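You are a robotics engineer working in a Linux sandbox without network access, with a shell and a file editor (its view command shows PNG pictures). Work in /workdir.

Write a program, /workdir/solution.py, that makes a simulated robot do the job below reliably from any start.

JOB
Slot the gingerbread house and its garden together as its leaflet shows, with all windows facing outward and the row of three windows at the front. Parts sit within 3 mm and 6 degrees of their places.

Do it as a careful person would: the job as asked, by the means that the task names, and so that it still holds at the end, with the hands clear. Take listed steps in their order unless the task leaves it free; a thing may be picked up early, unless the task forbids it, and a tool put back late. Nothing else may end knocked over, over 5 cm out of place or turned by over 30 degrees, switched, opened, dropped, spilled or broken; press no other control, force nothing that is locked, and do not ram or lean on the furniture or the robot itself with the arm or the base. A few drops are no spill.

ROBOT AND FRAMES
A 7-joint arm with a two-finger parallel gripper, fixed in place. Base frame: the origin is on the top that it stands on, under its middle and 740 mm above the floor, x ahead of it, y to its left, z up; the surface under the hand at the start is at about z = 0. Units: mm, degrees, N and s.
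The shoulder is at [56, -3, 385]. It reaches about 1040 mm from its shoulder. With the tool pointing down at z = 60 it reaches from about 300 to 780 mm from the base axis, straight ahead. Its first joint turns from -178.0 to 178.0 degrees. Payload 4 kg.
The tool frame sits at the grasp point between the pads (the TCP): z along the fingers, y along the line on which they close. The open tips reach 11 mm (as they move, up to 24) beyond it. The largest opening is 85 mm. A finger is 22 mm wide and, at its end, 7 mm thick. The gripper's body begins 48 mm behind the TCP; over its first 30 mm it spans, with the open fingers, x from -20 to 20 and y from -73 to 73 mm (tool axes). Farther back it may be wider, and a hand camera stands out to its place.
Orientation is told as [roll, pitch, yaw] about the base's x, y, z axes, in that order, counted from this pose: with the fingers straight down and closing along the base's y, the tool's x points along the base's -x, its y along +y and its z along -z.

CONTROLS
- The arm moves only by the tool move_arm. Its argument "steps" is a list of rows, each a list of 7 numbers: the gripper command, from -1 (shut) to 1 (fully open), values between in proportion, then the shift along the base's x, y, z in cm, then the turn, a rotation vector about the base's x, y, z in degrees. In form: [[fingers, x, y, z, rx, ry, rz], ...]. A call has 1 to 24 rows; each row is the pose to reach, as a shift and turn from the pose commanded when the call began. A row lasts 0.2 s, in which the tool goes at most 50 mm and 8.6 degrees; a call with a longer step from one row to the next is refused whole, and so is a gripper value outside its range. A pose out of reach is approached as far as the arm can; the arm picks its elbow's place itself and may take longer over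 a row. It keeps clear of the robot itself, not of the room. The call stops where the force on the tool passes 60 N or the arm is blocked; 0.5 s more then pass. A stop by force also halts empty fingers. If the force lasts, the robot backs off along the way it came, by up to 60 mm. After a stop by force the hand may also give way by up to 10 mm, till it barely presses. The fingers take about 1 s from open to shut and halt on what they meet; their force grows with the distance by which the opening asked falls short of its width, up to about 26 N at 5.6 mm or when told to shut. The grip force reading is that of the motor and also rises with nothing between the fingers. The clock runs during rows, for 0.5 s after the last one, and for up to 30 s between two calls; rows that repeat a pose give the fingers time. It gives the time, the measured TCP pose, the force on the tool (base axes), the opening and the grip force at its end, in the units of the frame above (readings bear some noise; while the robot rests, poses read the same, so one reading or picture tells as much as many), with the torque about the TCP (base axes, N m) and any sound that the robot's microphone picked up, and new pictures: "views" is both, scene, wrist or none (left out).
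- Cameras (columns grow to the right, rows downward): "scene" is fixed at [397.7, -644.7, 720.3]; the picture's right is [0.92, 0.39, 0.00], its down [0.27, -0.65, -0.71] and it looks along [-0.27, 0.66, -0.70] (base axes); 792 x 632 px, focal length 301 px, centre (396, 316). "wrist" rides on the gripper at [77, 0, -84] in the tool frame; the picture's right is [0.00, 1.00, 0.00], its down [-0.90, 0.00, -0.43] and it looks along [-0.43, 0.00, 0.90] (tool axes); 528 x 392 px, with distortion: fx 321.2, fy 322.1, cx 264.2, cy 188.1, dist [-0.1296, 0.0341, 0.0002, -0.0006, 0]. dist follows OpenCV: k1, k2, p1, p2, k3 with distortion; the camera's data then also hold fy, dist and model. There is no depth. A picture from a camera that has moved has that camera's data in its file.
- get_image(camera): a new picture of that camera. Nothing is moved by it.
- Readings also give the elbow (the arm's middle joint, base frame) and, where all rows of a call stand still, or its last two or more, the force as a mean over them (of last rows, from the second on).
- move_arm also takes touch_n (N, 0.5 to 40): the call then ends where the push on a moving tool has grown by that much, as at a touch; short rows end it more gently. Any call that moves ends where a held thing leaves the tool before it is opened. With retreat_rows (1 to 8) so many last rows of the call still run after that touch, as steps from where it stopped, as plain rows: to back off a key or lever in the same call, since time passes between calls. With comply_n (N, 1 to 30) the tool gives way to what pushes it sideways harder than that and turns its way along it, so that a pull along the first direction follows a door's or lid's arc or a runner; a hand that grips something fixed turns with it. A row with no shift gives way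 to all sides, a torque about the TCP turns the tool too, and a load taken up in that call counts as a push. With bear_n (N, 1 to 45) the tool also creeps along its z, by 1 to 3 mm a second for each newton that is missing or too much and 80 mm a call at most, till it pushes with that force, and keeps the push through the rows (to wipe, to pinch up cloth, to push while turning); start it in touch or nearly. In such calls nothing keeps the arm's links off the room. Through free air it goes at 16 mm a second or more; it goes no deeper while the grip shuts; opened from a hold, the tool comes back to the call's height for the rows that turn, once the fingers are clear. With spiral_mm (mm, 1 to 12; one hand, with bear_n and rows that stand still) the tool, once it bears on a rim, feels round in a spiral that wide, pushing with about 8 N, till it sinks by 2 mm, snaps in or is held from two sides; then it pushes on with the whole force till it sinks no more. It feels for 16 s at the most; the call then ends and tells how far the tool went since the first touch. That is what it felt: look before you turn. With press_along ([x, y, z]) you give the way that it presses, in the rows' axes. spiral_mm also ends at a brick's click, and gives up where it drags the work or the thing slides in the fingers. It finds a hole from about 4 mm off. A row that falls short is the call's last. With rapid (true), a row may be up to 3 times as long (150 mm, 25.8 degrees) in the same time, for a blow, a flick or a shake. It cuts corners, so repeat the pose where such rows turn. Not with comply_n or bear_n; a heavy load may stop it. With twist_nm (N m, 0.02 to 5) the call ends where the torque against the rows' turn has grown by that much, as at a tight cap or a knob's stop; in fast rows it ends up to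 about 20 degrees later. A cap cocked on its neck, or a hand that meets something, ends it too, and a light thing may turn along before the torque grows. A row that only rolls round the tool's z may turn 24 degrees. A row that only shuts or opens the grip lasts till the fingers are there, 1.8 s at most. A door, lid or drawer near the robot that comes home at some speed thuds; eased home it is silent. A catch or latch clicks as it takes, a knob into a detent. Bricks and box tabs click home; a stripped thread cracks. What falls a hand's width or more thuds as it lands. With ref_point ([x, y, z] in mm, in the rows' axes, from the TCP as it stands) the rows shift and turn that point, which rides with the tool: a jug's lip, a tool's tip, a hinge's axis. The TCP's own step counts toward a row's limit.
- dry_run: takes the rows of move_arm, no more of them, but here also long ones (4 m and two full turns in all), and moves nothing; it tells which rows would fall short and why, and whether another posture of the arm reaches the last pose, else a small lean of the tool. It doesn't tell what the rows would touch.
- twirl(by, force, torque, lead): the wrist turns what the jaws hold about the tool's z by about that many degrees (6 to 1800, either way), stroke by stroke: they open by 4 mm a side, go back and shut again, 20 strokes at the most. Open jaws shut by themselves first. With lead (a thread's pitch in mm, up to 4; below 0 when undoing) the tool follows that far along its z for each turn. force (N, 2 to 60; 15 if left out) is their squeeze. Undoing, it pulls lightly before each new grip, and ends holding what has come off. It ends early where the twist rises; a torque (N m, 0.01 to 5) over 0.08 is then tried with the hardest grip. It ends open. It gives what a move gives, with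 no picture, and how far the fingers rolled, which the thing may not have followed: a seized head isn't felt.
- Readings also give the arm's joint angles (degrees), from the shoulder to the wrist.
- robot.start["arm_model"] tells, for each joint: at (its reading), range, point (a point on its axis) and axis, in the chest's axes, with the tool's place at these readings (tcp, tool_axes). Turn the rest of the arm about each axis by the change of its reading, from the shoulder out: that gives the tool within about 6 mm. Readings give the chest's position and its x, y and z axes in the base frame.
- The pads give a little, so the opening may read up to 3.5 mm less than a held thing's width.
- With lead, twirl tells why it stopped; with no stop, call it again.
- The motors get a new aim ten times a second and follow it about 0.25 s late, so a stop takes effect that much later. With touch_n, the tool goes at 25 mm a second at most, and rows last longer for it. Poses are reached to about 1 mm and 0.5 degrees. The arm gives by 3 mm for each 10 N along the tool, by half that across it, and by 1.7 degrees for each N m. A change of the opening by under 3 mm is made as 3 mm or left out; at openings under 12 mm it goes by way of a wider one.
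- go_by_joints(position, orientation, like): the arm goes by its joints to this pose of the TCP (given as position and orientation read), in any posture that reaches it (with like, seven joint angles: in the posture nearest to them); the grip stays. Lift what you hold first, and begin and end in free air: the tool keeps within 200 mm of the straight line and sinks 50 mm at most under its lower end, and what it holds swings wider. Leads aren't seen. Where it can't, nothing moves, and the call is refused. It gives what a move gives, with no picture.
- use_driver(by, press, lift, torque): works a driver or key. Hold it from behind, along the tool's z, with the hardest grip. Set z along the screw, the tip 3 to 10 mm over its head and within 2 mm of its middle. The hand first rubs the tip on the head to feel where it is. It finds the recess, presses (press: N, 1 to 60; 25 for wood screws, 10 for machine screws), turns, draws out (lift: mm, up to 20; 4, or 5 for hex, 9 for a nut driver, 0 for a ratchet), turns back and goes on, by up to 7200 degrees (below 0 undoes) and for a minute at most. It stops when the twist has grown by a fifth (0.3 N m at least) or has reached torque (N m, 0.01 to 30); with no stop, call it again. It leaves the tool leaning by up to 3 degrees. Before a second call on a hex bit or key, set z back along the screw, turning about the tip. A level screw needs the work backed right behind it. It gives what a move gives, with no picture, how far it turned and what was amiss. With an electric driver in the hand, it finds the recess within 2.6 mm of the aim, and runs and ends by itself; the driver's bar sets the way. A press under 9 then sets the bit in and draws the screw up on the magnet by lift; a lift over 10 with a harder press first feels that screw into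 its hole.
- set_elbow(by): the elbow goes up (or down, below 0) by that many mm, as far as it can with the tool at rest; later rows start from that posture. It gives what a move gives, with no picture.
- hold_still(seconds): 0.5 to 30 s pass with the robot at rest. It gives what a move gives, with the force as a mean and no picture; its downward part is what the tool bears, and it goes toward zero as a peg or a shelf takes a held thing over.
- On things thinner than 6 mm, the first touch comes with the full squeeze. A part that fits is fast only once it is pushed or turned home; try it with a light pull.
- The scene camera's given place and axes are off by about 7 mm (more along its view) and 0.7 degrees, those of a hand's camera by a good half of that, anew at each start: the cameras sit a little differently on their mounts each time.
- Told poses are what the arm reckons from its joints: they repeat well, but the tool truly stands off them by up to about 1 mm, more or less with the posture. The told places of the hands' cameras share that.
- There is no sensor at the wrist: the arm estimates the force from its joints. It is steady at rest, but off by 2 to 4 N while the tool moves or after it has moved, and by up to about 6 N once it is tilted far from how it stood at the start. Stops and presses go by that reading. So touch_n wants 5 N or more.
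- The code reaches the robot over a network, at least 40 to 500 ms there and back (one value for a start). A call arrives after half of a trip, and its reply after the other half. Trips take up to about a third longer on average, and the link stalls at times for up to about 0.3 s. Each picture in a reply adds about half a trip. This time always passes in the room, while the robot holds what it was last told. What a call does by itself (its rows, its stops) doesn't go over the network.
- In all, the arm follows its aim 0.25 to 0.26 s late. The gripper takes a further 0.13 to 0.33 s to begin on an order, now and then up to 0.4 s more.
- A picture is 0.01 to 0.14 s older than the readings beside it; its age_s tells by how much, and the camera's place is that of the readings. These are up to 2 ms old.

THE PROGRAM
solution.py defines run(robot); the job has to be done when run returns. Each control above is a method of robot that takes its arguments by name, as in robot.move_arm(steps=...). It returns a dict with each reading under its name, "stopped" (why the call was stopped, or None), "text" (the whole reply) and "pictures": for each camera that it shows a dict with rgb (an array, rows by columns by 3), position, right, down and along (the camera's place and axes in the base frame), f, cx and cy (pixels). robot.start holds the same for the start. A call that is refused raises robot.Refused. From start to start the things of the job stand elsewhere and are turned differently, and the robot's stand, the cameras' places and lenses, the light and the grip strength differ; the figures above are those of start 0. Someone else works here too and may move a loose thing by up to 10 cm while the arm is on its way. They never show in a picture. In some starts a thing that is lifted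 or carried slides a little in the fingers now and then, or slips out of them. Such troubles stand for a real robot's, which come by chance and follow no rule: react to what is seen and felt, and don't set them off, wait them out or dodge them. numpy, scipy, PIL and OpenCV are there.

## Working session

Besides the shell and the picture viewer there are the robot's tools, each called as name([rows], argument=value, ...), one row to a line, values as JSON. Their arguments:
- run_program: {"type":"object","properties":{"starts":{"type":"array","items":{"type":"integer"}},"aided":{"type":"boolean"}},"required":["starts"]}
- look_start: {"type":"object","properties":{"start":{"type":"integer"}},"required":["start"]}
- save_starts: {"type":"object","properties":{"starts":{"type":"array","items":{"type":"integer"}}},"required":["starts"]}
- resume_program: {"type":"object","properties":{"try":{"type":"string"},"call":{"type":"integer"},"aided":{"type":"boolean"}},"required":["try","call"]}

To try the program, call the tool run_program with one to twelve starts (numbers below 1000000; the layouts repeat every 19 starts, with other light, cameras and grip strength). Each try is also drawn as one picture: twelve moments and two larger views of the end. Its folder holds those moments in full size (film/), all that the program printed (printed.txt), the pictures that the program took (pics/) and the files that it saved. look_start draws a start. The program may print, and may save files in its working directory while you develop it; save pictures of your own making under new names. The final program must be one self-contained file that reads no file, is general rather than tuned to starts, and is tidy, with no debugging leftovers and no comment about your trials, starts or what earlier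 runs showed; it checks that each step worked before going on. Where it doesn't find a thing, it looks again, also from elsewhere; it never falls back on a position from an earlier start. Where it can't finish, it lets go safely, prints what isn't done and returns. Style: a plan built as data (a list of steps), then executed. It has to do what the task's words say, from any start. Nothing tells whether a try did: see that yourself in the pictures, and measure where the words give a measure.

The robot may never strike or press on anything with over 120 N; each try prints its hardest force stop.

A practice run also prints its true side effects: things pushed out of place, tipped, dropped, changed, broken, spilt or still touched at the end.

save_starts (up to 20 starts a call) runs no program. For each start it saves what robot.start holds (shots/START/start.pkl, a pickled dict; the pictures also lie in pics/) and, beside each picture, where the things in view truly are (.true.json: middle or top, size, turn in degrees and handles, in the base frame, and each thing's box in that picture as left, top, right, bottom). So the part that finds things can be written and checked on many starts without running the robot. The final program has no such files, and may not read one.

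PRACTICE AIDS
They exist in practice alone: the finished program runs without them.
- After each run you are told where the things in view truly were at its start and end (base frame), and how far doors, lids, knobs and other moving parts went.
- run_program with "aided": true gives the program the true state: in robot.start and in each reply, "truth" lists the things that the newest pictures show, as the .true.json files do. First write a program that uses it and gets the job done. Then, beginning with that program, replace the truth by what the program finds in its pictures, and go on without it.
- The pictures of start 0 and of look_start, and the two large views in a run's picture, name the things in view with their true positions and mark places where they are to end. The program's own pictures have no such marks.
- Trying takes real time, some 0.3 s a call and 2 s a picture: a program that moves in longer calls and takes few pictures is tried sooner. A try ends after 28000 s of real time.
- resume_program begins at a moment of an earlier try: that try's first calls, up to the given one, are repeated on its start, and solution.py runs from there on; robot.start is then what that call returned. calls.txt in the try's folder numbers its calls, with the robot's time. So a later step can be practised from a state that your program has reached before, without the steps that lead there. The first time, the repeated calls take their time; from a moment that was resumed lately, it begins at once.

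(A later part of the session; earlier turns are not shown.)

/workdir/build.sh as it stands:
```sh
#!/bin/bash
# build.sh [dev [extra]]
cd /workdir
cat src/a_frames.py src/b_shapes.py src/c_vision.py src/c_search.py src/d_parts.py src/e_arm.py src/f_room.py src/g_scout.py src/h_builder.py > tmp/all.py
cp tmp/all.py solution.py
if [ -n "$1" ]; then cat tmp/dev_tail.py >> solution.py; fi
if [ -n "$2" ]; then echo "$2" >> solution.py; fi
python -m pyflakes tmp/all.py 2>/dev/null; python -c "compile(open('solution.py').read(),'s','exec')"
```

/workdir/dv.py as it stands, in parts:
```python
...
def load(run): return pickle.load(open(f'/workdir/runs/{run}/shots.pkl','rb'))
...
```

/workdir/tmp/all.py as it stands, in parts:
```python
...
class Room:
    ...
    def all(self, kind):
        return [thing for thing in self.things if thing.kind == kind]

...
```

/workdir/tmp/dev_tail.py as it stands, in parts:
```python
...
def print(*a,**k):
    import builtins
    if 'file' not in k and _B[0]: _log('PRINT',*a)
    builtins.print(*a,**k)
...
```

```bash
cd /workdir && for d in runs/051_*; do echo == $d; grep -E "squeeze|PLACED|PRINT|SLID|ENTER F|STOP| ! " $d/dev.txt | grep -v "placed 2" | cut -c1-170; done; python - <<'E'
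import pickle,glob
for d in sorted(glob.glob('/workdir/runs/051_*')):
    L=pickle.load(open(d+'/log.pkl','rb'));out=[]
    for n,k,o in L:
        if n=='move_arm' and len(k['steps'])==5 and all(abs(v)<1e-9 for s in k['steps'] for v in s[1:]):
            out.append(f"{(k['steps'][0][0]+1)*42.6:.1f}>{o['width']}/{o['grasp_force']}")
    print(d[-2:],' '.join(out))
E
```

```text
== runs/051_start82
[86|22|204]   squeeze 0.8 2.4 24.5 tilt 10 24.5
[99|29|229] PLACED pillar box pilla0.96/57 [ 0.63 -0.7   0.16 -0.18 -0.53 -0.63]
[121|33|264]   squeeze 1.0 1.7 19.0 tilt 0 19.7
[130|39|279]   held lamp0.14/83 [-0.85  1.29  0.97  0.17 -0.05  0.09] F 1.5 h 6.5 Wz 0.9 SLID 0.9 [ 0.22 -0.    5.64  0.21  0.07  0.02]
[143|42|298] PLACED lamp post lamp0.71/45 [-0.21 -0.02  1.65  0.32  0.66 -0.2 ]
== runs/051_start84
[90|22|224]   squeeze 0.9 2.2 23.9 tilt 20 24.5
[103|29|251] PLACED pillar box pilla0.89/56 [-0.05 -0.55  0.6  -0.32 -0.5  -0.23]
[128|34|297]   squeeze 0.9 2.3 19.2 tilt 0 19.7
[153|46|338] PLACED lamp post lamp0.69/46 [-0.12 -0.19 -0.99 -0.57  0.55 -0.75]
== runs/051_start85
[84|22|214]   squeeze 0.8 1.0 24.3 tilt 0 24.5
[96|28|236] PLACED pillar box pilla0.96/57 [ 0.41 -0.55  0.83 -0.38 -0.44 -0.46]
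[115|31|274]   squeeze 1.0 2.2 18.9 tilt 0 19.7
[124|37|293]   held lamp0.18/87 [-0.3   1.72  0.97  0.58 -0.41 -0.16] F 2.2 h 5.4 Wz 0.3 SLID 0.88 [ 1.13  0.35  5.36  0.43 -0.59  0.08]
[137|40|315] PLACED lamp post lamp0.62/43 [-0.16  0.08  0.65  0.04  0.06 -0.24]
== runs/051_start86
[90|23|227]   squeeze 0.9 1.7 24.0 tilt 0 24.5
[104|30|253] PLACED pillar box pilla0.84/57 [ 0.55 -0.47 -0.21 -0.01 -0.69  0.57]
[124|33|286]   squeeze 0.9 1.8 19.2 tilt -1 19.7
[132|38|301]   held lamp0.17/84 [-1.21  1.2   1.03  0.04 -0.02  0.06] F 2.0 h 6.0 Wz 4.7 SLID 0.82 [ 0.44 -0.76  4.77 -0.3  -0.1  -0.  ]
[146|41|324] PLACED lamp post lamp0.62/46 [-0.11 -0.14 -0.15 -0.94  0.16 -0.72]
== runs/051_start87
[88|22|227]   squeeze 0.8 2.5 24.4 tilt 0 24.5
[104|31|258] PLACED pillar box pilla0.93/55 [-0.57 -0.45  0.29 -0.46  0.26 -0.48]
[119|34|287]   squeeze 0.9 1.8 19.2 tilt 0 19.7
[133|46|316]   held lamp0.13/87 [-1.2   0.87  0.77 -0.13  0.37 -0.07] F 1.9 h 5.2 Wz 0.0 SLID 0.81 [-0.37 -1.33  5.02 -0.61  0.36  0.21]
[146|49|338] PLACED lamp post lamp0.71/48 [-0.08  0.03 -0.01 -0.12 -0.03 -0.38]
== runs/051_start89
[86|23|223]   squeeze 0.8 0.9 24.4 tilt 0 24.5
[98|29|247] PLACED pillar box pilla0.98/57 [ 0.56 -0.51  0.56 -0.38 -0.26 -0.04]
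[117|33|286]   squeeze 0.9 2.2 19.2 tilt 0 19.7
[140|44|328] PLACED lamp post lamp0.73/46 [-0.06  0.01  0.11 -0.17 -0.29 -0.7 ]
== runs/051_start90
[85|23|200]   squeeze 0.8 1.2 24.5 tilt -10 24.5
[98|29|227] PLACED pillar box pilla0.91/57 [ 0.58 -0.64  0.46  0.04 -0.77 -0.49]
[118|32|266]   squeeze 0.9 1.8 19.7 tilt -10 19.7
[126|37|281]   held lamp0.49/82 [-0.13  1.35  1.2  -0.1  -0.28  0.13] F 1.9 h 6.1 Wz 2.8 SLID 0.87 [ 1.13 -1.24  4.92 -0.73 -0.6   0.08]
[139|40|301] PLACED lamp post lamp0.70/50 [-0.09 -0.13 -0.94 -0.95 -0.04 -0.79]
== runs/051_start91
[87|22|192]   squeeze 0.8 2.0 24.3 tilt 0 24.5
[99|28|210] PLACED pillar box pilla0.95/55 [-0.39 -0.43  0.12 -0.71  0.42 -0.18]
[129|31|248]   squeeze 1.0 1.4 19.5 tilt 0 19.7
[136|36|259]   held lamp0.20/83 [ 0.48  1.96  0.78  0.5  -0.87  0.  ] F 1.8 h 6.0 Wz 1.6 SLID 0.91 [ 0.91  0.42  4.94  0.62 -0.67  0.05]
[152|40|281] PLACED lamp post lamp0.74/94 [ 0.05  0.36  1.05  0.15 -0.59  0.02]
== runs/051_start92
[87|24|207]   squeeze 0.8 1.1 24.4 tilt 20 24.5
[99|30|232] PLACED pillar box pilla0.87/55 [ 0.02 -0.42 -0.12 -0.95  0.21 -0.38]
[121|33|278]   squeeze 1.0 1.7 19.1 tilt 0 19.7
[133|42|299]   held lamp0.13/80 [-1.34  1.03  1.05 -0.02  0.24  0.06] F 1.6 h 5.4 Wz 3.7 SLID 0.89 [ 0.67 -0.99  5.54 -0.55 -0.29  0.14]
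[146|45|318] PLACED lamp post lamp0.70/46 [-0.06 -0.05 -0.01  0.04  0.41 -0.42]
== runs/051_start93
[88|23|230]   squeeze 0.8 2.4 24.0 tilt 30 24.5
[101|29|258] PLACED pillar box pilla0.94/56 [ 0.19 -0.51 -0.   -0.63  0.05 -0.06]
[124|32|300]   squeeze 0.9 2.2 19.2 tilt -9 19.7
[146|41|336] PLACED lamp post lamp0.64/54 [-0.09 -0.17 -1.03 -0.71  0.19 -0.67]
82 23.7>24.5/0.8 23.7>24.5/2.4 18.9>19.0/0.5 18.9>19.0/0.8 18.8>19.0/0.2 18.8>19.0/0.1 18.7>19.0/1.1
84 23.7>24.5/0.7 23.7>24.5/0.4 23.6>23.9/1.6 18.9>19.5/1.5 18.9>19.5/0.9 18.8>19.2/1.5
85 23.7>24.3/1.3 18.9>19.2/0.9 18.9>19.2/0.4 18.8>19.2/0.2 18.8>19.2/0.1 18.7>18.9/2.2
86 23.7>24.5/0.4 23.7>24.5/0.0 23.6>24.0/1.7 18.9>19.6/1.1 18.9>19.6/0.9 18.8>19.2/1.7
87 23.7>24.4/0.8 23.7>24.4/2.5 18.9>19.6/0.5 18.9>19.6/0.5 18.8>19.2/1.5
89 23.7>24.4/1.5 18.9>19.6/1.0 18.9>19.6/0.4 18.8>19.2/2.2
90 23.7>24.5/1.4 18.9>19.7/0.9 18.9>19.7/0.4 18.8>19.7/1.8
91 23.7>24.3/0.9 23.7>24.3/2.0 18.9>19.5/0.9 18.9>19.5/0.3 18.8>19.5/1.0 18.8>19.5/1.2 18.7>19.5/1.6
92 23.7>24.4/1.2 18.9>19.1/0.7 18.9>19.1/0.5 18.8>19.1/0.5 18.8>19.1/0.1 18.7>19.1/0.7
93 23.7>24.3/0.8 23.7>24.0/2.4 18.9>19.7/1.4 18.9>19.7/0.7 18.8>19.2/1.9
```

```bash
cd /workdir && ./build.sh && cp solution.py tmp/solution_v3.py && diff tmp/solution_v2.py solution.py; tail -3 solution.py; python -c "import ast;ast.parse(open('solution.py').read())"
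```

```text
799c799
<     pillar_box=Kind([Hold((0, 0, 31), X, 23.4, 1.3)], 16, raising=[aslant(10, 21.8, 9)], lies=88),
---
>     pillar_box=Kind([Hold((0, 0, 31), X, 24.5, .8, play=7)], 16, raising=[aslant(10, 21.8, 9)], lies=88),
    except (Trouble, robot.Refused) as trouble:
        print('Not done:', ', '.join(step.name for step in PLAN if step.name not in builder.placed), f'({trouble})')
    builder.withdraw()
```

run_program(starts=[95,96,97,98,99,100,101,103,104,107,112,216])

```text
start 95: the program ran to its end; ended at 1166 s after 590 calls; force stops 0; side effects: none; picture: runs/052_start95/film.png
truly, at the start (base frame, mm): gingerbread base middle [384.0, -123.0, 12.0], turned 44.0 degrees; gingerbread gable middle [13.0, -300.0, 95.0], turned 27.0 degrees; gingerbread gable middle [151.0, -228.0, 95.0], turned 27.0 degrees; gingerbread front wall middle [55.0, -386.0, 60.0], turned 27.0 degrees; gingerbread back wall middle [197.0, -312.0, 60.0], turned 27.0 degrees; gingerbread roof middle [552.0, -7.0, 14.0], turned -54.0 degrees; chimney stack middle [751.0, 129.0, 15.0], turned 139.0 degrees; wafer chimney pot middle [609.0, 102.0, 15.0], turned -84.0 degrees; biscuit railing middle [113.0, -541.0, 24.0], turned 27.0 degrees; gingerbread roof middle [489.0, 133.0, 14.0], turned 45.0 degrees; chimney stack middle [754.0, 59.0, 15.0], turned -146.0 degrees; wafer chimney pot middle [699.0, -38.0, 15.0], turned -79.0 degrees; biscuit railing middle [202.0, -495.0, 24.0], turned 27.0 degrees; iced biscuit door middle [291.0, -449.0, 39.0], turned 27.0 degrees; gingerbread bay window middle [822.0, 19.0, 28.0], turned -15.0 degrees; tree trunk biscuit middle [118.0, -454.0, 43.0], turned 27.0 degrees
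truly, at the end (base frame, mm): gingerbread base middle [384.0, -123.0, 12.0], turned 44.0 degrees; gingerbread gable middle [395.0, -57.0, 102.0], turned 135.0 degrees; gingerbread gable middle [318.0, -133.0, 102.0], turned 134.0 degrees; gingerbread front wall middle [390.0, -129.0, 79.0], turned 45.0 degrees; gingerbread back wall middle [322.0, -61.0, 79.0], turned -136.0 degrees; gingerbread roof middle [328.0, -65.0, 161.0], turned -135.0 degrees; chimney stack middle [319.0, -133.0, 192.0], turned 44.0 degrees; wafer chimney pot middle [319.0, -133.0, 211.0], turned -109.0 degrees; biscuit railing middle [437.0, -206.0, 31.0], turned -136.0 degrees; gingerbread roof middle [386.0, -124.0, 161.0], turned 45.0 degrees; chimney stack middle [395.0, -57.0, 192.0], turned -135.0 degrees; wafer chimney pot middle [395.0, -58.0, 211.0], turned -94.0 degrees; biscuit railing middle [486.0, -158.0, 31.0], turned -136.0 degrees; iced biscuit door middle [415.0, -118.0, 46.0], turned 45.0 degrees; gingerbread bay window middle [386.0, -155.0, 40.0], turned 44.0 degrees; tree trunk biscuit middle [366.0, -222.0, 50.0], turned 44.0 degrees

start 96: the program ran to its end; ended at 1180 s after 600 calls; force stops 0; side effects: none; picture: runs/052_start96/film.png
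truly, at the start (base frame, mm): gingerbread base middle [454.0, -160.0, 12.0], turned 49.0 degrees; gingerbread gable middle [39.0, -328.0, 95.0], turned 47.0 degrees; gingerbread gable middle [146.0, -215.0, 95.0], turned 47.0 degrees; gingerbread front wall middle [106.0, -395.0, 60.0], turned 47.0 degrees; gingerbread back wall middle [216.0, -279.0, 60.0], turned 47.0 degrees; gingerbread roof middle [573.0, 61.0, 14.0], turned 45.0 degrees; chimney stack middle [641.0, -13.0, 15.0], turned 53.0 degrees; wafer chimney pot middle [691.0, 23.0, 15.0], turned -28.0 degrees; biscuit railing middle [212.0, -523.0, 24.0], turned 47.0 degrees; gingerbread roof middle [507.0, 157.0, 14.0], turned 50.0 degrees; chimney stack middle [709.0, -71.0, 15.0], turned -143.0 degrees; wafer chimney pot middle [722.0, 66.0, 15.0], turned 48.0 degrees; biscuit railing middle [281.0, -450.0, 24.0], turned 47.0 degrees; iced biscuit door middle [350.0, -377.0, 39.0], turned 47.0 degrees; gingerbread bay window middle [714.0, 140.0, 28.0], turned -160.0 degrees; tree trunk biscuit middle [189.0, -438.0, 43.0], turned 47.0 degrees
truly, at the end (base frame, mm): gingerbread base middle [454.0, -160.0, 12.0], turned 49.0 degrees; gingerbread gable middle [388.0, -175.0, 102.0], turned 139.0 degrees; gingerbread gable middle [459.0, -93.0, 102.0], turned 139.0 degrees; gingerbread front wall middle [460.0, -166.0, 79.0], turned 49.0 degrees; gingerbread back wall middle [388.0, -102.0, 79.0], turned -131.0 degrees; gingerbread roof middle [455.0, -161.0, 161.0], turned 49.0 degrees; chimney stack middle [389.0, -175.0, 192.0], turned 49.0 degrees; wafer chimney pot middle [459.0, -93.0, 211.0], turned -44.0 degrees; biscuit railing middle [514.0, -238.0, 31.0], turned 49.0 degrees;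 gingerbread roof middle [393.0, -107.0, 161.0], turned -131.0 degrees; chimney stack middle [459.0, -93.0, 192.0], turned -130.0 degrees; wafer chimney pot middle [389.0, -175.0, 211.0], turned 0.0 degrees; biscuit railing middle [559.0, -186.0, 31.0], turned 49.0 degrees; iced biscuit door middle [485.0, -152.0, 46.0], turned 49.0 degrees; gingerbread bay window middle [459.0, -192.0, 40.0], turned 49.0 degrees; tree trunk biscuit middle [444.0, -260.0, 50.0], turned 49.0 degrees

start 97: the program ran to its end; ended at 1365 s after 729 calls; force stops 0; side effects: none; picture: runs/052_start97/film.png
truly, at the start (base frame, mm): gingerbread base middle [410.0, -156.0, 12.0], turned 40.0 degrees; gingerbread gable middle [6.0, -352.0, 95.0], turned 49.0 degrees; gingerbread gable middle [108.0, -234.0, 95.0], turned 49.0 degrees; gingerbread front wall middle [76.0, -416.0, 60.0], turned 49.0 degrees; gingerbread back wall middle [181.0, -295.0, 60.0], turned 49.0 degrees; gingerbread roof middle [570.0, 52.0, 14.0], turned 45.0 degrees; chimney stack middle [669.0, -91.0, 15.0], turned 5.0 degrees; wafer chimney pot middle [767.0, 81.0, 15.0], turned 8.0 degrees; biscuit railing middle [188.0, -539.0, 24.0], turned 49.0 degrees; gingerbread roof middle [522.0, 141.0, 14.0], turned -137.0 degrees; chimney stack middle [624.0, -42.0, 15.0], turned -103.0 degrees; wafer chimney pot middle [757.0, -17.0, 15.0], turned 78.0 degrees; biscuit railing middle [254.0, -463.0, 24.0], turned 49.0 degrees; iced biscuit door middle [319.0, -388.0, 39.0], turned 49.0 degrees; gingerbread bay window middle [674.0, 32.0, 28.0], turned 91.0 degrees; tree trunk biscuit middle [161.0, -456.0, 43.0], turned 49.0 degrees
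truly, at the end (base frame, mm): gingerbread base middle [410.0, -155.0, 12.0], turned 41.0 degrees; gingerbread gable middle [342.0, -160.0, 102.0], turned 130.0 degrees; gingerbread gable middle [425.0, -90.0, 102.0], turned 130.0 degrees; gingerbread front wall middle [415.0, -161.0, 79.0], turned 40.0 degrees; gingerbread back wall middle [352.0, -88.0, 79.0], turned -140.0 degrees; gingerbread roof middle [410.0, -156.0, 161.0], turned 40.0 degrees; chimney stack middle [343.0, -160.0, 192.0], turned 41.0 degrees; wafer chimney pot middle [425.0, -90.0, 211.0], turned 76.0 degrees; biscuit railing middle [509.0, -198.0, 31.0], turned -139.0 degrees; gingerbread roof middle [357.0, -93.0, 161.0], turned -140.0 degrees; chimney stack middle [425.0, -90.0, 192.0], turned -139.0 degrees; wafer chimney pot middle [343.0, -160.0, 211.0], turned 61.0 degrees; biscuit railing middle [457.0, -242.0, 31.0], turned -139.0 degrees; iced biscuit door middle [441.0, -153.0, 46.0], turned 40.0 degrees; gingerbread bay window middle [410.0, -188.0, 40.0], turned 41.0 degrees; tree trunk biscuit middle [385.0, -253.0, 50.0], turned 40.0 degrees

start 98: the program ran to its end; ended at 1636 s after 736 calls; force stops 0; side effects: none; picture: runs/052_start98/film.png
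truly, at the start (base frame, mm): gingerbread base middle [177.0, 387.0, 12.0], turned 134.0 degrees; gingerbread gable middle [397.0, -13.0, 95.0], turned 145.0 degrees; gingerbread gable middle [269.0, 77.0, 95.0], turned 145.0 degrees; gingerbread front wall middle [453.0, 63.0, 60.0], turned 145.0 degrees; gingerbread back wall middle [323.0, 156.0, 60.0], turned 145.0 degrees; gingerbread roof middle [-17.0, 635.0, 14.0], turned 48.0 degrees; chimney stack middle [50.0, 506.0, 15.0], turned 27.0 degrees; wafer chimney pot middle [48.0, 752.0, 15.0], turned 22.0 degrees; biscuit railing middle [565.0, 186.0, 24.0], turned 145.0 degrees; gingerbread roof middle [-88.0, 454.0, 14.0], turned 133.0 degrees; chimney stack middle [342.0, 462.0, 15.0], turned 10.0 degrees; wafer chimney pot middle [-22.0, 730.0, 15.0], turned 98.0 degrees; biscuit railing middle [483.0, 244.0, 24.0], turned 145.0 degrees; iced biscuit door middle [402.0, 302.0, 39.0], turned 145.0 degrees; gingerbread bay window middle [-67.0, 751.0, 28.0], turned 28.0 degrees; tree trunk biscuit middle [485.0, 151.0, 43.0], turned 145.0 degrees
truly, at the end (base frame, mm): gingerbread base middle [177.0, 388.0, 12.0], turned 134.0 degrees; gingerbread gable middle [186.0, 322.0, 102.0], turned -136.0 degrees; gingerbread gable middle [111.0, 399.0, 102.0], turned -136.0 degrees; gingerbread front wall middle [183.0, 394.0, 79.0], turned 134.0 degrees; gingerbread back wall middle [114.0, 327.0, 79.0], turned -46.0 degrees; gingerbread roof middle [178.0, 389.0, 161.0], turned 134.0 degrees; chimney stack middle [186.0, 322.0, 192.0], turned -46.0 degrees; wafer chimney pot middle [187.0, 323.0, 211.0], turned 145.0 degrees; biscuit railing middle [213.0, 489.0, 31.0], turned -46.0 degrees; gingerbread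 roof middle [119.0, 332.0, 161.0], turned -46.0 degrees; chimney stack middle [111.0, 400.0, 192.0], turned -46.0 degrees; wafer chimney pot middle [111.0, 400.0, 211.0], turned 84.0 degrees; biscuit railing middle [260.0, 441.0, 31.0], turned 134.0 degrees; iced biscuit door middle [172.0, 420.0, 46.0], turned 134.0 degrees; gingerbread bay window middle [209.0, 390.0, 40.0], turned 134.0 degrees; tree trunk biscuit middle [275.0, 369.0, 50.0], turned 134.0 degrees
crown: it has slid in the fingers
right railing: it has slid in the fingers

start 99: the program ran to its end; ended at 1253 s after 600 calls; force stops 0; side effects: none; picture: runs/052_start99/film.png
truly, at the start (base frame, mm): gingerbread base middle [392.0, -131.0, 12.0], turned 45.0 degrees; gingerbread gable middle [8.0, -287.0, 95.0], turned 31.0 degrees; gingerbread gable middle [143.0, -207.0, 95.0], turned 31.0 degrees; gingerbread front wall middle [55.0, -369.0, 60.0], turned 31.0 degrees; gingerbread back wall middle [193.0, -288.0, 60.0], turned 31.0 degrees; gingerbread roof middle [577.0, -56.0, 14.0], turned -43.0 degrees; chimney stack middle [767.0, -8.0, 15.0], turned -157.0 degrees; wafer chimney pot middle [725.0, 165.0, 15.0], turned -77.0 degrees; biscuit railing middle [123.0, -521.0, 24.0], turned 31.0 degrees; gingerbread roof middle [492.0, 130.0, 14.0], turned 29.0 degrees; chimney stack middle [661.0, 13.0, 15.0], turned 134.0 degrees; wafer chimney pot middle [562.0, 332.0, 15.0], turned 119.0 degrees; biscuit railing middle [208.0, -470.0, 24.0], turned 31.0 degrees; iced biscuit door middle [294.0, -419.0, 39.0], turned 31.0 degrees; gingerbread bay window middle [605.0, 45.0, 28.0], turned 89.0 degrees; tree trunk biscuit middle [123.0, -434.0, 43.0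], turned 31.0 degrees
truly, at the end (base frame, mm): gingerbread base middle [392.0, -131.0, 12.0], turned 45.0 degrees; gingerbread gable middle [326.0, -141.0, 102.0], turned 135.0 degrees; gingerbread gable middle [402.0, -65.0, 102.0], turned 135.0 degrees; gingerbread front wall middle [398.0, -138.0, 79.0], turned 45.0 degrees; gingerbread back wall middle [329.0, -69.0, 79.0], turned -135.0 degrees; gingerbread roof middle [335.0, -74.0, 161.0], turned -135.0 degrees; chimney stack middle [403.0, -65.0, 192.0], turned -134.0 degrees; wafer chimney pot middle [326.0, -141.0, 211.0], turned -137.0 degrees; biscuit railing middle [447.0, -213.0, 31.0], turned -135.0 degrees; gingerbread roof middle [393.0, -132.0, 161.0], turned 45.0 degrees; chimney stack middle [326.0, -141.0, 192.0], turned 45.0 degrees; wafer chimney pot middle [403.0, -65.0, 211.0], turned 66.0 degrees; biscuit railing middle [494.0, -165.0, 31.0], turned -135.0 degrees; iced biscuit door middle [424.0, -125.0, 46.0], turned 45.0 degrees; gingerbread bay window middle [395.0, -163.0, 40.0], turned 45.0 degrees; tree trunk biscuit middle [375.0, -230.0, 50.0], turned 45.0 degrees

start 100: the program ran to its end; ended at 1321 s after 644 calls; force stops 0; side effects: none; picture: runs/052_start100/film.png
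truly, at the start (base frame, mm): gingerbread base middle [124.0, 420.0, 12.0], turned 135.0 degrees; gingerbread gable middle [311.0, 34.0, 95.0], turned 133.0 degrees; gingerbread gable middle [204.0, 147.0, 95.0], turned 133.0 degrees; gingerbread front wall middle [381.0, 97.0, 60.0], turned 133.0 degrees; gingerbread back wall middle [271.0, 214.0, 60.0], turned 133.0 degrees; gingerbread roof middle [-52.0, 570.0, 14.0], turned 135.0 degrees; chimney stack middle [-114.0, 732.0, 15.0], turned -149.0 degrees; wafer chimney pot middle [-201.0, 600.0, 15.0], turned 173.0 degrees; biscuit railing middle [515.0, 196.0, 24.0], turned 133.0 degrees; gingerbread roof middle [-148.0, 498.0, 14.0], turned 136.0 degrees; chimney stack middle [-4.0, 635.0, 15.0], turned 143.0 degrees; wafer chimney pot middle [-154.0, 615.0, 15.0], turned -169.0 degrees; biscuit railing middle [446.0, 269.0, 24.0], turned 133.0 degrees; iced biscuit door middle [377.0, 342.0, 39.0], turned 133.0 degrees; gingerbread bay window middle [0.0, 719.0, 28.0], turned -146.0 degrees; tree trunk biscuit middle [429.0, 177.0, 43.0], turned 133.0 degrees
truly, at the end (base frame, mm): gingerbread base middle [124.0, 420.0, 12.0], turned 135.0 degrees; gingerbread gable middle [134.0, 353.0, 102.0], turned -135.0 degrees; gingerbread gable middle [58.0, 430.0, 102.0], turned -135.0 degrees; gingerbread front wall middle [130.0, 425.0, 79.0], turned 135.0 degrees; gingerbread back wall middle [62.0, 358.0, 79.0], turned -45.0 degrees; gingerbread roof middle [67.0, 362.0, 161.0], turned -45.0 degrees; chimney stack middle [58.0, 430.0, 192.0], turned 135.0 degrees; wafer chimney pot middle [134.0, 354.0, 211.0], turned -147.0 degrees; biscuit railing middle [158.0, 522.0, 31.0], turned -45.0 degrees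; gingerbread roof middle [125.0, 421.0, 161.0], turned 135.0 degrees; chimney stack middle [134.0, 354.0, 192.0], turned 135.0 degrees; wafer chimney pot middle [58.0, 430.0, 211.0], turned -110.0 degrees; biscuit railing middle [207.0, 474.0, 31.0], turned -45.0 degrees; iced biscuit door middle [119.0, 452.0, 46.0], turned 135.0 degrees; gingerbread bay window middle [157.0, 423.0, 40.0], turned 135.0 degrees; tree trunk biscuit middle [224.0, 403.0, 50.0], turned 135.0 degrees

start 101: the program ran to its end; ended at 1251 s after 589 calls; force stops 0; side effects: none; picture: runs/052_start101/film.png
truly, at the start (base frame, mm): gingerbread base middle [469.0, -59.0, 12.0], turned 38.0 degrees; gingerbread gable middle [73.0, -275.0, 95.0], turned 46.0 degrees; gingerbread gable middle [182.0, -163.0, 95.0], turned 46.0 degrees; gingerbread front wall middle [140.0, -342.0, 60.0], turned 46.0 degrees; gingerbread back wall middle [251.0, -227.0, 60.0], turned 46.0 degrees; gingerbread roof middle [672.0, 137.0, 14.0], turned 41.0 degrees; chimney stack middle [587.0, -193.0, 15.0], turned 115.0 degrees; wafer chimney pot middle [590.0, 372.0, 15.0], turned -40.0 degrees; biscuit railing middle [245.0, -471.0, 24.0], turned 46.0 degrees; gingerbread roof middle [555.0, 221.0, 14.0], turned 38.0 degrees; chimney stack middle [720.0, 70.0, 15.0], turned 66.0 degrees; wafer chimney pot middle [811.0, 31.0, 15.0], turned -172.0 degrees; biscuit railing middle [315.0, -399.0, 24.0], turned 46.0 degrees; iced biscuit door middle [384.0, -327.0, 39.0], turned 46.0 degrees; gingerbread bay window middle [812.0, 231.0, 28.0], turned 176.0 degrees; tree trunk biscuit middle [222.0, -387.0, 43.0], turned 46.0 degrees
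truly, at the end (base frame, mm): gingerbread base middle [470.0, -59.0, 12.0], turned 38.0 degrees; gingerbread gable middle [403.0, -60.0, 102.0], turned 127.0 degrees; gingerbread gable middle [488.0, 5.0, 102.0], turned 127.0 degrees; gingerbread front wall middle [475.0, -65.0, 79.0], turned 37.0 degrees; gingerbread back wall middle [416.0, 11.0, 79.0], turned -143.0 degrees; gingerbread roof middle [421.0, 6.0, 161.0], turned -143.0 degrees; chimney stack middle [403.0, -60.0, 192.0], turned 37.0 degrees; wafer chimney pot middle [489.0, 5.0, 211.0], turned -72.0 degrees; biscuit railing middle [513.0, -147.0, 31.0], turned -143.0 degrees; gingerbread roof middle [471.0, -60.0, 161.0], turned 37.0 degrees; chimney stack middle [489.0, 5.0, 192.0], turned 37.0 degrees; wafer chimney pot middle [404.0, -60.0, 211.0], turned -174.0 degrees; biscuit railing middle [566.0, -106.0, 31.0], turned -142.0 degrees; iced biscuit door middle [501.0, -58.0, 46.0], turned 38.0 degrees; gingerbread bay window middle [468.0, -91.0, 40.0], turned 37.0 degrees; tree trunk biscuit middle [440.0, -155.0, 50.0], turned 38.0 degrees

start 103: the program ran to its end; ended at 1231 s after 627 calls; force stops 0; side effects: none; picture: runs/052_start103/film.png
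truly, at the start (base frame, mm): gingerbread base middle [323.0, 290.0, 12.0], turned 82.0 degrees; gingerbread gable middle [283.0, -146.0, 95.0], turned 93.0 degrees; gingerbread gable middle [276.0, 10.0, 95.0], turned 93.0 degrees; gingerbread front wall middle [378.0, -143.0, 60.0], turned 93.0 degrees; gingerbread back wall middle [370.0, 17.0, 60.0], turned 93.0 degrees; gingerbread roof middle [428.0, 563.0, 14.0], turned -176.0 degrees; chimney stack middle [546.0, 250.0, 15.0], turned 33.0 degrees; wafer chimney pot middle [358.0, 463.0, 15.0], turned -4.0 degrees; biscuit railing middle [544.0, -156.0, 24.0], turned 93.0 degrees; gingerbread roof middle [236.0, 551.0, 14.0], turned 73.0 degrees; chimney stack middle [548.0, 471.0, 15.0], turned -171.0 degrees; wafer chimney pot middle [556.0, 591.0, 15.0], turned 154.0 degrees; biscuit railing middle [539.0, -56.0, 24.0], turned 93.0 degrees; iced biscuit door middle [534.0, 44.0, 39.0], turned 93.0 degrees; gingerbread bay window middle [399.0, 674.0, 28.0], turned -34.0 degrees; tree trunk biscuit middle [467.0, -114.0, 43.0], turned 93.0 degrees
truly, at the end (base frame, mm): gingerbread base middle [323.0, 290.0, 12.0], turned 82.0 degrees; gingerbread gable middle [291.0, 350.0, 102.0], turned 172.0 degrees; gingerbread gable middle [276.0, 243.0, 102.0], turned -8.0 degrees; gingerbread front wall middle [332.0, 290.0, 79.0], turned 81.0 degrees; gingerbread back wall middle [236.0, 304.0, 79.0], turned -99.0 degrees; gingerbread roof middle [324.0, 291.0, 161.0], turned 82.0 degrees; chimney stack middle [276.0, 244.0, 192.0], turned 82.0 degrees; wafer chimney pot middle [276.0, 245.0, 211.0], turned -17.0 degrees; biscuit railing middle [425.0, 324.0, 31.0], turned -98.0 degrees; gingerbread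 roof middle [243.0, 303.0, 161.0], turned -98.0 degrees; chimney stack middle [292.0, 350.0, 192.0], turned 82.0 degrees; wafer chimney pot middle [292.0, 350.0, 211.0], turned 160.0 degrees; biscuit railing middle [415.0, 257.0, 31.0], turned -98.0 degrees; iced biscuit door middle [345.0, 313.0, 46.0], turned 81.0 degrees; gingerbread bay window middle [344.0, 267.0, 40.0], turned 82.0 degrees; tree trunk biscuit middle [368.0, 201.0, 50.0], turned 82.0 degrees

start 104: the program ran to its end; ended at 1388 s after 669 calls; force stops 0; side effects: none; picture: runs/052_start104/film.png
truly, at the start (base frame, mm): gingerbread base middle [381.0, 266.0, 12.0], turned 90.0 degrees; gingerbread gable middle [282.0, -146.0, 95.0], turned 95.0 degrees; gingerbread gable middle [270.0, 10.0, 95.0], turned 95.0 degrees; gingerbread front wall middle [377.0, -140.0, 60.0], turned 95.0 degrees; gingerbread back wall middle [364.0, 19.0, 60.0], turned 95.0 degrees; gingerbread roof middle [357.0, 560.0, 14.0], turned 85.0 degrees; chimney stack middle [541.0, 375.0, 15.0], turned -96.0 degrees; wafer chimney pot middle [469.0, 483.0, 15.0], turned 75.0 degrees; biscuit railing middle [543.0, -147.0, 24.0], turned 95.0 degrees; gingerbread roof middle [208.0, 571.0, 14.0], turned 98.0 degrees; chimney stack middle [544.0, 254.0, 15.0], turned 55.0 degrees; wafer chimney pot middle [212.0, 396.0, 15.0], turned 44.0 degrees; biscuit railing middle [535.0, -47.0, 24.0], turned 95.0 degrees; iced biscuit door middle [527.0, 52.0, 39.0], turned 95.0 degrees; gingerbread bay window middle [442.0, 614.0, 28.0], turned -107.0 degrees; tree trunk biscuit middle [465.0, -108.0, 43.0], turned 95.0 degrees
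truly, at the end (base frame, mm): gingerbread base middle [381.0, 266.0, 12.0], turned 90.0 degrees; gingerbread gable middle [341.0, 213.0, 102.0], turned 180.0 degrees; gingerbread gable middle [341.0, 321.0, 102.0], turned 180.0 degrees; gingerbread front wall middle [389.0, 267.0, 79.0], turned 90.0 degrees; gingerbread back wall middle [293.0, 267.0, 79.0], turned -90.0 degrees; gingerbread roof middle [299.0, 266.0, 161.0], turned -90.0 degrees; chimney stack middle [341.0, 213.0, 192.0], turned -90.0 degrees; wafer chimney pot middle [341.0, 321.0, 211.0], turned 64.0 degrees; biscuit railing middle [477.0, 315.0, 31.0], turned -90.0 degrees; gingerbread roof middle [382.0, 266.0, 161.0], turned 90.0 degrees; chimney stack middle [341.0, 321.0, 192.0], turned 90.0 degrees; wafer chimney pot middle [341.0, 213.0, 211.0], turned -10.0 degrees; biscuit railing middle [478.0, 246.0, 31.0], turned -90.0 degrees; iced biscuit door middle [399.0, 292.0, 46.0], turned 90.0 degrees; gingerbread bay window middle [406.0, 246.0, 40.0], turned 90.0 degrees; tree trunk biscuit middle [439.0, 184.0, 50.0], turned 90.0 degrees
right gable: it won't enter its seat

start 107: the program ran to its end; ended at 1242 s after 590 calls; force stops 0; side effects: none; picture: runs/052_start107/film.png
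truly, at the start (base frame, mm): gingerbread base middle [392.0, 284.0, 12.0], turned 87.0 degrees; gingerbread gable middle [261.0, -113.0, 95.0], turned 86.0 degrees; gingerbread gable middle [271.0, 43.0, 95.0], turned 86.0 degrees; gingerbread front wall middle [355.0, -121.0, 60.0], turned 86.0 degrees; gingerbread back wall middle [366.0, 39.0, 60.0], turned 86.0 degrees; gingerbread roof middle [390.0, 477.0, 14.0], turned 0.0 degrees; chimney stack middle [385.0, 608.0, 15.0], turned -76.0 degrees; biscuit railing middle [519.0, -151.0, 24.0], turned 86.0 degrees; gingerbread roof middle [194.0, 505.0, 14.0], turned -94.0 degrees; chimney stack middle [529.0, 586.0, 15.0], turned 62.0 degrees; biscuit railing middle [525.0, -51.0, 24.0], turned 86.0 degrees; iced biscuit door middle [532.0, 49.0, 39.0], turned 86.0 degrees; gingerbread bay window middle [311.0, 617.0, 28.0], turned -65.0 degrees; tree trunk biscuit middle [447.0, -101.0, 43.0], turned 86.0 degrees; tree crown biscuit middle [454.0, 8.0, 34.0], turned 86.0 degrees; liquorice lamp post middle [228.0, 707.0, 55.0], turned 74.0 degrees
truly, at the end (base frame, mm): gingerbread base middle [392.0, 284.0, 12.0], turned 87.0 degrees; gingerbread gable middle [350.0, 232.0, 102.0], turned 177.0 degrees; gingerbread gable middle [355.0, 340.0, 102.0], turned -3.0 degrees; gingerbread front wall middle [401.0, 284.0, 79.0], turned 87.0 degrees; gingerbread back wall middle [305.0, 288.0, 79.0], turned -93.0 degrees; gingerbread roof middle [311.0, 288.0, 161.0], turned -93.0 degrees; chimney stack middle [351.0, 232.0, 192.0], turned -93.0 degrees; wafer chimney pot middle [355.0, 340.0, 211.0], turned 17.0 degrees; biscuit railing middle [488.0, 260.0, 31.0], turned -93.0 degrees; gingerbread roof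 middle [394.0, 283.0, 161.0], turned 87.0 degrees; chimney stack middle [355.0, 340.0, 192.0], turned 88.0 degrees; wafer chimney pot middle [351.0, 232.0, 211.0], turned 153.0 degrees; biscuit railing middle [491.0, 328.0, 31.0], turned -92.0 degrees; iced biscuit door middle [412.0, 309.0, 46.0], turned 88.0 degrees; gingerbread bay window middle [416.0, 261.0, 40.0], turned 87.0 degrees; tree trunk biscuit middle [447.0, 200.0, 50.0], turned 88.0 degrees

start 112: the program ran to its end; ended at 1255 s after 640 calls; force stops 0; side effects: none; picture: runs/052_start112/film.png
truly, at the start (base frame, mm): gingerbread base middle [336.0, 281.0, 12.0], turned 86.0 degrees; gingerbread gable middle [248.0, -113.0, 95.0], turned 86.0 degrees; gingerbread gable middle [259.0, 43.0, 95.0], turned 86.0 degrees; gingerbread front wall middle [343.0, -121.0, 60.0], turned 86.0 degrees; gingerbread back wall middle [354.0, 39.0, 60.0], turned 86.0 degrees; gingerbread roof middle [403.0, 526.0, 14.0], turned -97.0 degrees; chimney stack middle [544.0, 240.0, 15.0], turned 134.0 degrees; wafer chimney pot middle [213.0, 703.0, 15.0], turned -31.0 degrees; biscuit railing middle [506.0, -152.0, 24.0], turned 86.0 degrees; gingerbread roof middle [203.0, 521.0, 14.0], turned -103.0 degrees; chimney stack middle [316.0, 573.0, 15.0], turned -179.0 degrees; wafer chimney pot middle [293.0, 451.0, 15.0], turned -122.0 degrees; biscuit railing middle [513.0, -52.0, 24.0], turned 86.0 degrees; iced biscuit door middle [520.0, 47.0, 39.0], turned 86.0 degrees; gingerbread bay window middle [550.0, 476.0, 28.0], turned 125.0 degrees; tree trunk biscuit middle [435.0, -102.0, 43.0], turned 86.0 degrees
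truly, at the end (base frame, mm): gingerbread base middle [336.0, 281.0, 12.0], turned 86.0 degrees; gingerbread gable middle [292.0, 230.0, 102.0], turned 176.0 degrees; gingerbread gable middle [299.0, 338.0, 102.0], turned -4.0 degrees; gingerbread front wall middle [345.0, 281.0, 79.0], turned 86.0 degrees; gingerbread back wall middle [248.0, 287.0, 79.0], turned -94.0 degrees; gingerbread roof middle [255.0, 286.0, 161.0], turned -94.0 degrees; chimney stack middle [299.0, 338.0, 192.0], turned 86.0 degrees; wafer chimney pot middle [292.0, 231.0, 211.0], turned -65.0 degrees; biscuit railing middle [430.0, 255.0, 31.0], turned -93.0 degrees; gingerbread roof middle [337.0, 281.0, 161.0], turned 86.0 degrees; chimney stack middle [292.0, 230.0, 192.0], turned 86.0 degrees; wafer chimney pot middle [299.0, 338.0, 211.0], turned -137.0 degrees; biscuit railing middle [435.0, 323.0, 31.0], turned -93.0 degrees; iced biscuit door middle [356.0, 305.0, 46.0], turned 87.0 degrees; gingerbread bay window middle [359.0, 259.0, 40.0], turned 87.0 degrees; tree trunk biscuit middle [388.0, 196.0, 50.0], turned 86.0 degrees

start 216: the program ran to its end; ended at 1325 s after 624 calls; force stops 0; side effects: none; picture: runs/052_start216/film.png
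truly, at the start (base frame, mm): gingerbread base middle [124.0, 378.0, 12.0], turned 138.0 degrees; gingerbread gable middle [336.0, 43.0, 95.0], turned 135.0 degrees; gingerbread gable middle [226.0, 154.0, 95.0], turned 135.0 degrees; gingerbread front wall middle [405.0, 109.0, 60.0], turned 135.0 degrees; gingerbread back wall middle [292.0, 222.0, 60.0], turned 135.0 degrees; gingerbread roof middle [-52.0, 570.0, 14.0], turned 135.0 degrees; chimney stack middle [326.0, 421.0, 15.0], turned -63.0 degrees; wafer chimney pot middle [-10.0, 666.0, 15.0], turned -108.0 degrees; biscuit railing middle [536.0, 211.0, 24.0], turned 135.0 degrees; gingerbread roof middle [-130.0, 494.0, 14.0], turned 136.0 degrees; chimney stack middle [-149.0, 704.0, 15.0], turned 122.0 degrees; wafer chimney pot middle [-219.0, 582.0, 15.0], turned -121.0 degrees; biscuit railing middle [466.0, 282.0, 24.0], turned 135.0 degrees; iced biscuit door middle [395.0, 353.0, 39.0], turned 135.0 degrees; gingerbread bay window middle [-6.0, 744.0, 28.0], turned 112.0 degrees; tree trunk biscuit middle [451.0, 190.0, 43.0], turned 135.0 degrees
truly, at the end (base frame, mm): gingerbread base middle [124.0, 378.0, 12.0], turned 138.0 degrees; gingerbread gable middle [137.0, 312.0, 102.0], turned -132.0 degrees; gingerbread gable middle [57.0, 385.0, 102.0], turned -132.0 degrees; gingerbread front wall middle [130.0, 384.0, 79.0], turned 138.0 degrees; gingerbread back wall middle [64.0, 314.0, 79.0], turned -42.0 degrees; gingerbread roof middle [69.0, 318.0, 161.0], turned -42.0 degrees; chimney stack middle [137.0, 313.0, 192.0], turned -42.0 degrees; biscuit railing middle [204.0, 436.0, 31.0], turned -43.0 degrees; gingerbread roof middle [125.0, 379.0, 161.0], turned 138.0 degrees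; chimney stack middle [57.0, 386.0, 192.0], turned 138.0 degrees; wafer chimney pot middle [137.0, 313.0, 211.0], turned -64.0 degrees; biscuit railing middle [154.0, 482.0, 31.0], turned -42.0 degrees; iced biscuit door middle [117.0, 410.0, 46.0], turned 137.0 degrees; gingerbread bay window middle [156.0, 382.0, 40.0], turned 138.0 degrees; tree trunk biscuit middle [224.0, 365.0, 50.0], turned 137.0 degrees; tree crown biscuit middle [224.0, 366.0, 64.0], turned -133.0 degrees
```

```bash
cd /workdir; ls runs/052_start95/film runs/052_start95 | head -50; ls runs/052_start95/pics | tail -6; cat tmp/fin.py; cat dv.py | head -60
```

```text
runs/052_start95:
calls.txt
film
film.png
pics
printed.txt
solution.py

runs/052_start95/film:
00_0s.png
01_36s.png
02_78s.png
03_130s.png
04_213s.png
05_295s.png
06_407s.png
07_559s.png
08_728s.png
09_897s.png
10_1049s.png
11_1166s.png
638_wrist.json
638_wrist.png
643_wrist.json
643_wrist.png
646_wrist.json
646_wrist.png
# true end places of the parts, told from their planned seats (last picture that lists each)
exec(open('/workdir/dv.py').read())
WORD=dict(bay='bay',door='door',gable='gable',back_wall='back wall',front_wall='front wall',roof='roof',stack='stack',pot='pot',trunk='trunk',crown='crown',railing='railing',pillar_box='pillar',lamp='lamp')
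out={s.name:[] for s in PLAN}
for r in sorted(glob.glob(f'runs/{sys.argv[1]}_*')):
    S=load(r[5:]);B=[t for s in S for t in s.get('truth',[]) if t['name']=='gingerbread base']
    if not B: continue
    base=P(*B[-1]['centre'][:2],0,B[-1]['yaw']);R=pickle.load(open(r+'/fits.pkl','rb'))
    if not R['things']: continue
    mine=R['things'][0][1]
    base=min((base@turn(a*Z) for a in(0,90,180,270)),key=lambda b:norm(b[:3,0]-mine[:3,0]))
    for st in PLAN:
        goal=apply(st.seat,SHAPES[st.kind].middle)
        c=[(apply(inv(base),t['centre'])-goal,t['tilt']) for s in S for t in s.get('truth',[]) if WORD[st.kind] in t['name'] and 'stack' not in t['name'].replace(WORD[st.kind],'')]
        c=[x for x in c if norm(x[0])<12]
        if c: out[st.name].append(' '.join(f'{v:.0f}' for v in c[-1][0]+.001).replace('-0','0')+f'/{c[-1][1]}')
for k,v in out.items(): print(f'{k:13s}',' | '.join(v))
import sys,pickle,numpy as np,time,json,os
np.set_printoptions(precision=2,suppress=True,linewidth=160)
import glob
open('/workdir/tmp/all_dv.py','w').write(''.join(open(f'/workdir/src/{n}.py').read() for n in 'a_frames b_shapes c_vision c_search d_parts e_arm f_room g_scout h_builder'.split()))
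exec(compile(open('/workdir/tmp/all_dv.py').read(),'/workdir/tmp/all_dv.py','exec'))
def load(run): return pickle.load(open(f'/workdir/runs/{run}/shots.pkl','rb'))
def P(x,y,z,yaw): return shift(x,y,z)@turn(yaw*Z)
def show(T): return np.r_[T[:3,3],Rotation.from_matrix(T[:3,:3]).as_euler('xyz',degrees=True)]
def draw(view,items,others=(),sc=3,crop=True,size=None):
    im=cv2.resize(((view.rgb/255)**.8*255).astype('u1'),None,fx=sc,fy=sc,interpolation=cv2.INTER_CUBIC);allp=[]
    for shape,pose in items:
        d=due_edges(view,shape,pose,list(others)+[i for i in items if i[1] is not pose])
        if not d: continue
        off,w=find_edges(view,*d[1:5],3);ok=(w*(abs(off)<1.2)).max(1)>.2
        for p,k in zip(d[1],ok): cv2.circle(im,tuple(np.round(((p+.5)*sc-.5)*8).astype(int)),10,(0,255,0) if k else (255,0,255),-1,cv2.LINE_AA,3)
        allp+=list(d[1])
    if crop and allp:
        a=np.array(allp);c=(a.min(0)+a.max(0))/2;h=(a.max(0)-a.min(0)).max()/2+12
        im=cv2.getRectSubPix(im,(int(2*h*sc),)*2,tuple(c*sc))
    if size: im=cv2.resize(im,(size,size) if crop else (size,int(size*392/528)),interpolation=cv2.INTER_AREA if im.shape[1]>size else cv2.INTER_CUBIC)
    return im[::-1,::-1]
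def sheet(ims,out,cols=3):
    h=max(i.shape[0] for i in ims);w=max(i.shape[1] for i in ims);o=np.zeros((h*((len(ims)+cols-1)//cols),w*cols,3),'u1')
    for k,i in enumerate(ims): o[k//cols*h:k//cols*h+i.shape[0],k%cols*w:k%cols*w+i.shape[1]]=i
    cv2.imwrite(out,o[...,::-1])
class Run:
    def __init__(s,name):
        s.name=name;s.S=load(name);d=pickle.load(open(f'/workdir/runs/{name}/fits.pkl','rb'));s.__dict__.update(d);s._v={}
        if 'cast' not in d:
            C=[]
            for o in s.S[:11]:
                v=View(o,s.mount,np.median(C or [1],0));t=v.free&(v.maps[COLOUR_INDEX['table']]>127)
                if t.mean()>.1: c=np.median(o['pictures']['wrist']['rgb'][t,:3],0)/TABLE_RGB;C.append(c/c[1])
            s.cast=np.median(C or [1],0)
    def view(s,i):
        if i not in s._v: s._v[i]=View(s.S[i],s.mount,s.cast)
        return s._v[i]
    def sel(s,by=None,kind=None,shot=None,single=False):
        return [f for f in s.fits if (by is None or f['by']==by) and (kind is None or f['kind']==kind) and (shot is None or shot in f['shots']) and (not single or len(f['shots'])==1)]
    def others(s,f): return [(SHAPES[k],p) for k,p in f['others']]
    def refit(s,f,**k):
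        a=dict(views=[s.view(i) for i in f['shots']],shape=SHAPES[f['kind']],start=f['start'],spread=f['spread'],others=s.others(f),spans=f['spans'],prior=f['prior'],play=f.get('play'),riders=[(SHAPES[n],p) for n,p in f.get('riders',())]);a.update(k);return fit(**a)
    def draw(s,f,i=0,size=300,pose=None,crop=True,sc=4):
        im=draw(s.view(f['shots'][i]),[(SHAPES[f['kind']],f['pose'] if pose is None else pose)],s.others(f),sc=sc,size=size,crop=crop).copy()
        cv2.putText(im,f"{s.name[-3:]}#{f['shots'][i]} e{f['e']:.2f} c{f['c']:.2f}",(2,14),0,.5,(255,255,0),1,cv2.LINE_AA);return im
def crop(R,f,i=0,pose=None,sc=4,pad=14,w=None):
    v=R.view(f['shots'][i]);S=SHAPES[f['kind']];pose=f['pose'] if pose is None else pose
    im=draw(v,[(S,pose)],R.others(f),sc=sc,crop=False)[::-1,::-1]
    p=v.project(apply(pose,S.point));p=p[v.shows(p)] if v.shows(p).any() else p
    lo=np.maximum(p.min(0)-pad,0);hi=np.minimum(p.max(0)+pad,v.size)
    if w: c=(lo[0]+hi[0])/2;lo[0]=max(0,c-w/2);hi[0]=min(v.size[0],c+w/2)
    im=im[int(lo[1]*sc):int(hi[1]*sc),int(lo[0]*sc):int(hi[0]*sc)][::-1,::-1].copy()
    cv2.putText(im,f"{R.name[9:]}#{f['shots'][i]} {f['q']:.2f}",(2,14),0,.5,(255,255,0),1,cv2.LINE_AA);return im
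def true_of(R,shot,name,near):
    c=[t for t in R.S[shot].get('truth',[]) if name in t['name']]
    return min(c,key=lambda t:norm(np.array(t['centre'])-near)) if c else None
def raw(R,sh,x0,x1,y0,y1,sc=4,grid=10):
    im=R.S[sh]['pictures']['wrist']['rgb'][y0:y1,x0:x1,:3]
    im=cv2.resize(((im/255)**.75*255).astype('u1'),None,fx=sc,fy=sc,interpolation=cv2.INTER_NEAREST if sc>4 else cv2.INTER_CUBIC)[::-1,::-1].copy()
    if grid:
```

```bash
cd /workdir && cat runs/052_start95/pics/646_wrist.json | head -c 900; echo; grep -n "class View" -A32 src/c_vision.py; grep -n "def told_mount" -A10 src/*.py; grep -n "def tool_pose" -A5 src/*.py; grep -n "^def fit" -A8 src/c_vision.py; sed -n 60,100p dv.py | head -5
```

```text
{"position": [623.5, -226.0, 305.2], "right": [-0.7095, -0.7047, -0.004], "down": [-0.5445, 0.5446, 0.6379], "along": [-0.4473, 0.4548, -0.7701], "f": 321.2, "cx": 264.2, "cy": 188.1, "fy": 322.1, "dist": [-0.1296, 0.0341, 0.0002, -0.0006, 0], "model": "radial", "age_s": 0.032}
17:class View:
18-    """A picture from the hand's camera, with the tool's pose and the fingers as they were."""
19-
20-    def __init__(self, reply, mount, cast):
21-        picture = reply['pictures']['wrist']
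22-        self.rgb = np.ascontiguousarray(np.minimum(picture['rgb'][..., :3] / cast + .5, 255), 'u1')
23-        self.size = np.array(self.rgb.shape[1::-1])
24-        self.lens = np.array([[picture['f'], 0, picture['cx']], [0, picture['fy'], picture['cy']], [0, 0, 1]], float)
25-        self.distortion = np.array(picture['dist'], float)
26-        self.tool = tool_pose(reply)
27-        self.camera = self.tool @ mount
28-        self.maps = colour_maps(self.rgb)
29-        self.free = self._free_of_fingers(reply['width'])
30-
31-    def _free_of_fingers(self, width):
32-        free = np.zeros(self.rgb.shape[:2], 'u1')
33-        free[4:-4, 4:-4] = 1
34-        for box in hand_boxes(width)[:8]:
35-            corners = apply(self.tool, list(product(*box.reshape(3, 2))))
36-            pairs = np.linspace(corners[:, None], corners[None], 4).reshape(-1, 3)
37-            cv2.fillConvexPoly(free, cv2.convexHull(np.round(self.project(pairs)).astype('i4')), 0)
38-        return free > 0
39-
40-    def project(self, points):
41-        local = (points - self.camera[:3, 3]) @ self.camera[:3, :3]
42-        flat = local[..., :2] / np.maximum(local[..., 2:], 1e-3)
43-        square = np.minimum((flat ** 2).sum(-1, keepdims=True), 2)
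44-        k1, k2, p1, p2, k3 = self.distortion
45-        flat = flat * (1 + square * (k1 + square * (k2 + square * k3)) + 2 * np.clip(flat, -2, 2) @ [[p2], [p1]])
46-        return (flat + square * [p2, p1]) * np.diag(self.lens)[:2] + self.lens[:2, 2]
47-
48-    def rays(self, pixels):
49-        flat = cv2.undistortPoints(np.array(pixels, float).reshape(-1, 1, 2), self.lens, self.distortion)[:, 0]
src/a_frames.py:98:def told_mount(reply):
src/a_frames.py-99-    """The hand camera's pose on the tool, as the robot tells it."""
src/a_frames.py-100-    picture = reply['pictures']['wrist']
src/a_frames.py-101-    return motion(six_of(inv(tool_pose(reply)) @ frame(picture['position'], picture['right'], picture['along'])))
src/a_frames.py-102-
src/a_frames.py-103-
src/a_frames.py:92:def tool_pose(reply):
src/a_frames.py-93-    pose = shift(reply['position'])
src/a_frames.py-94-    pose[:3, :3] = Rotation.from_euler('xyz', reply['orientation'], degrees=True).as_matrix()
src/a_frames.py-95-    return pose @ TOOL_DOWN
src/a_frames.py-96-
src/a_frames.py-97-
171:def fit(views, shape, start, spread, others=(), spans=(8, 3), prior=None, riders=(), play=None):
172-    """Move a shape till its edges lie on those in the pictures.
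173-
174-    spread is how far it may be from the prior pose (or the start): six deviations or a covariance, in its own axes.
175-    Wide spans (pixels) heed the outline alone. A seventh unknown lets blur widen or narrow it a little.
176-    riders are (shape, pose) pairs that move with it as one body.
177-    With play, a covariance, each edge counts for the quality by how far it would move within that.
178-    """
179-    others, pose = list(others), start
    if grid:
        for x in range(0,im.shape[1],grid*sc): im[::6,x]=(0,255,255)
    cv2.putText(im,f"{R.name[9:]}#{sh}",(2,14),0,.5,(255,255,0),1,cv2.LINE_AA);return im
def whole(R,sh,sc=2,box=None):
    F=[f for f in R.fits if f['shots']==[sh]];last={}
```

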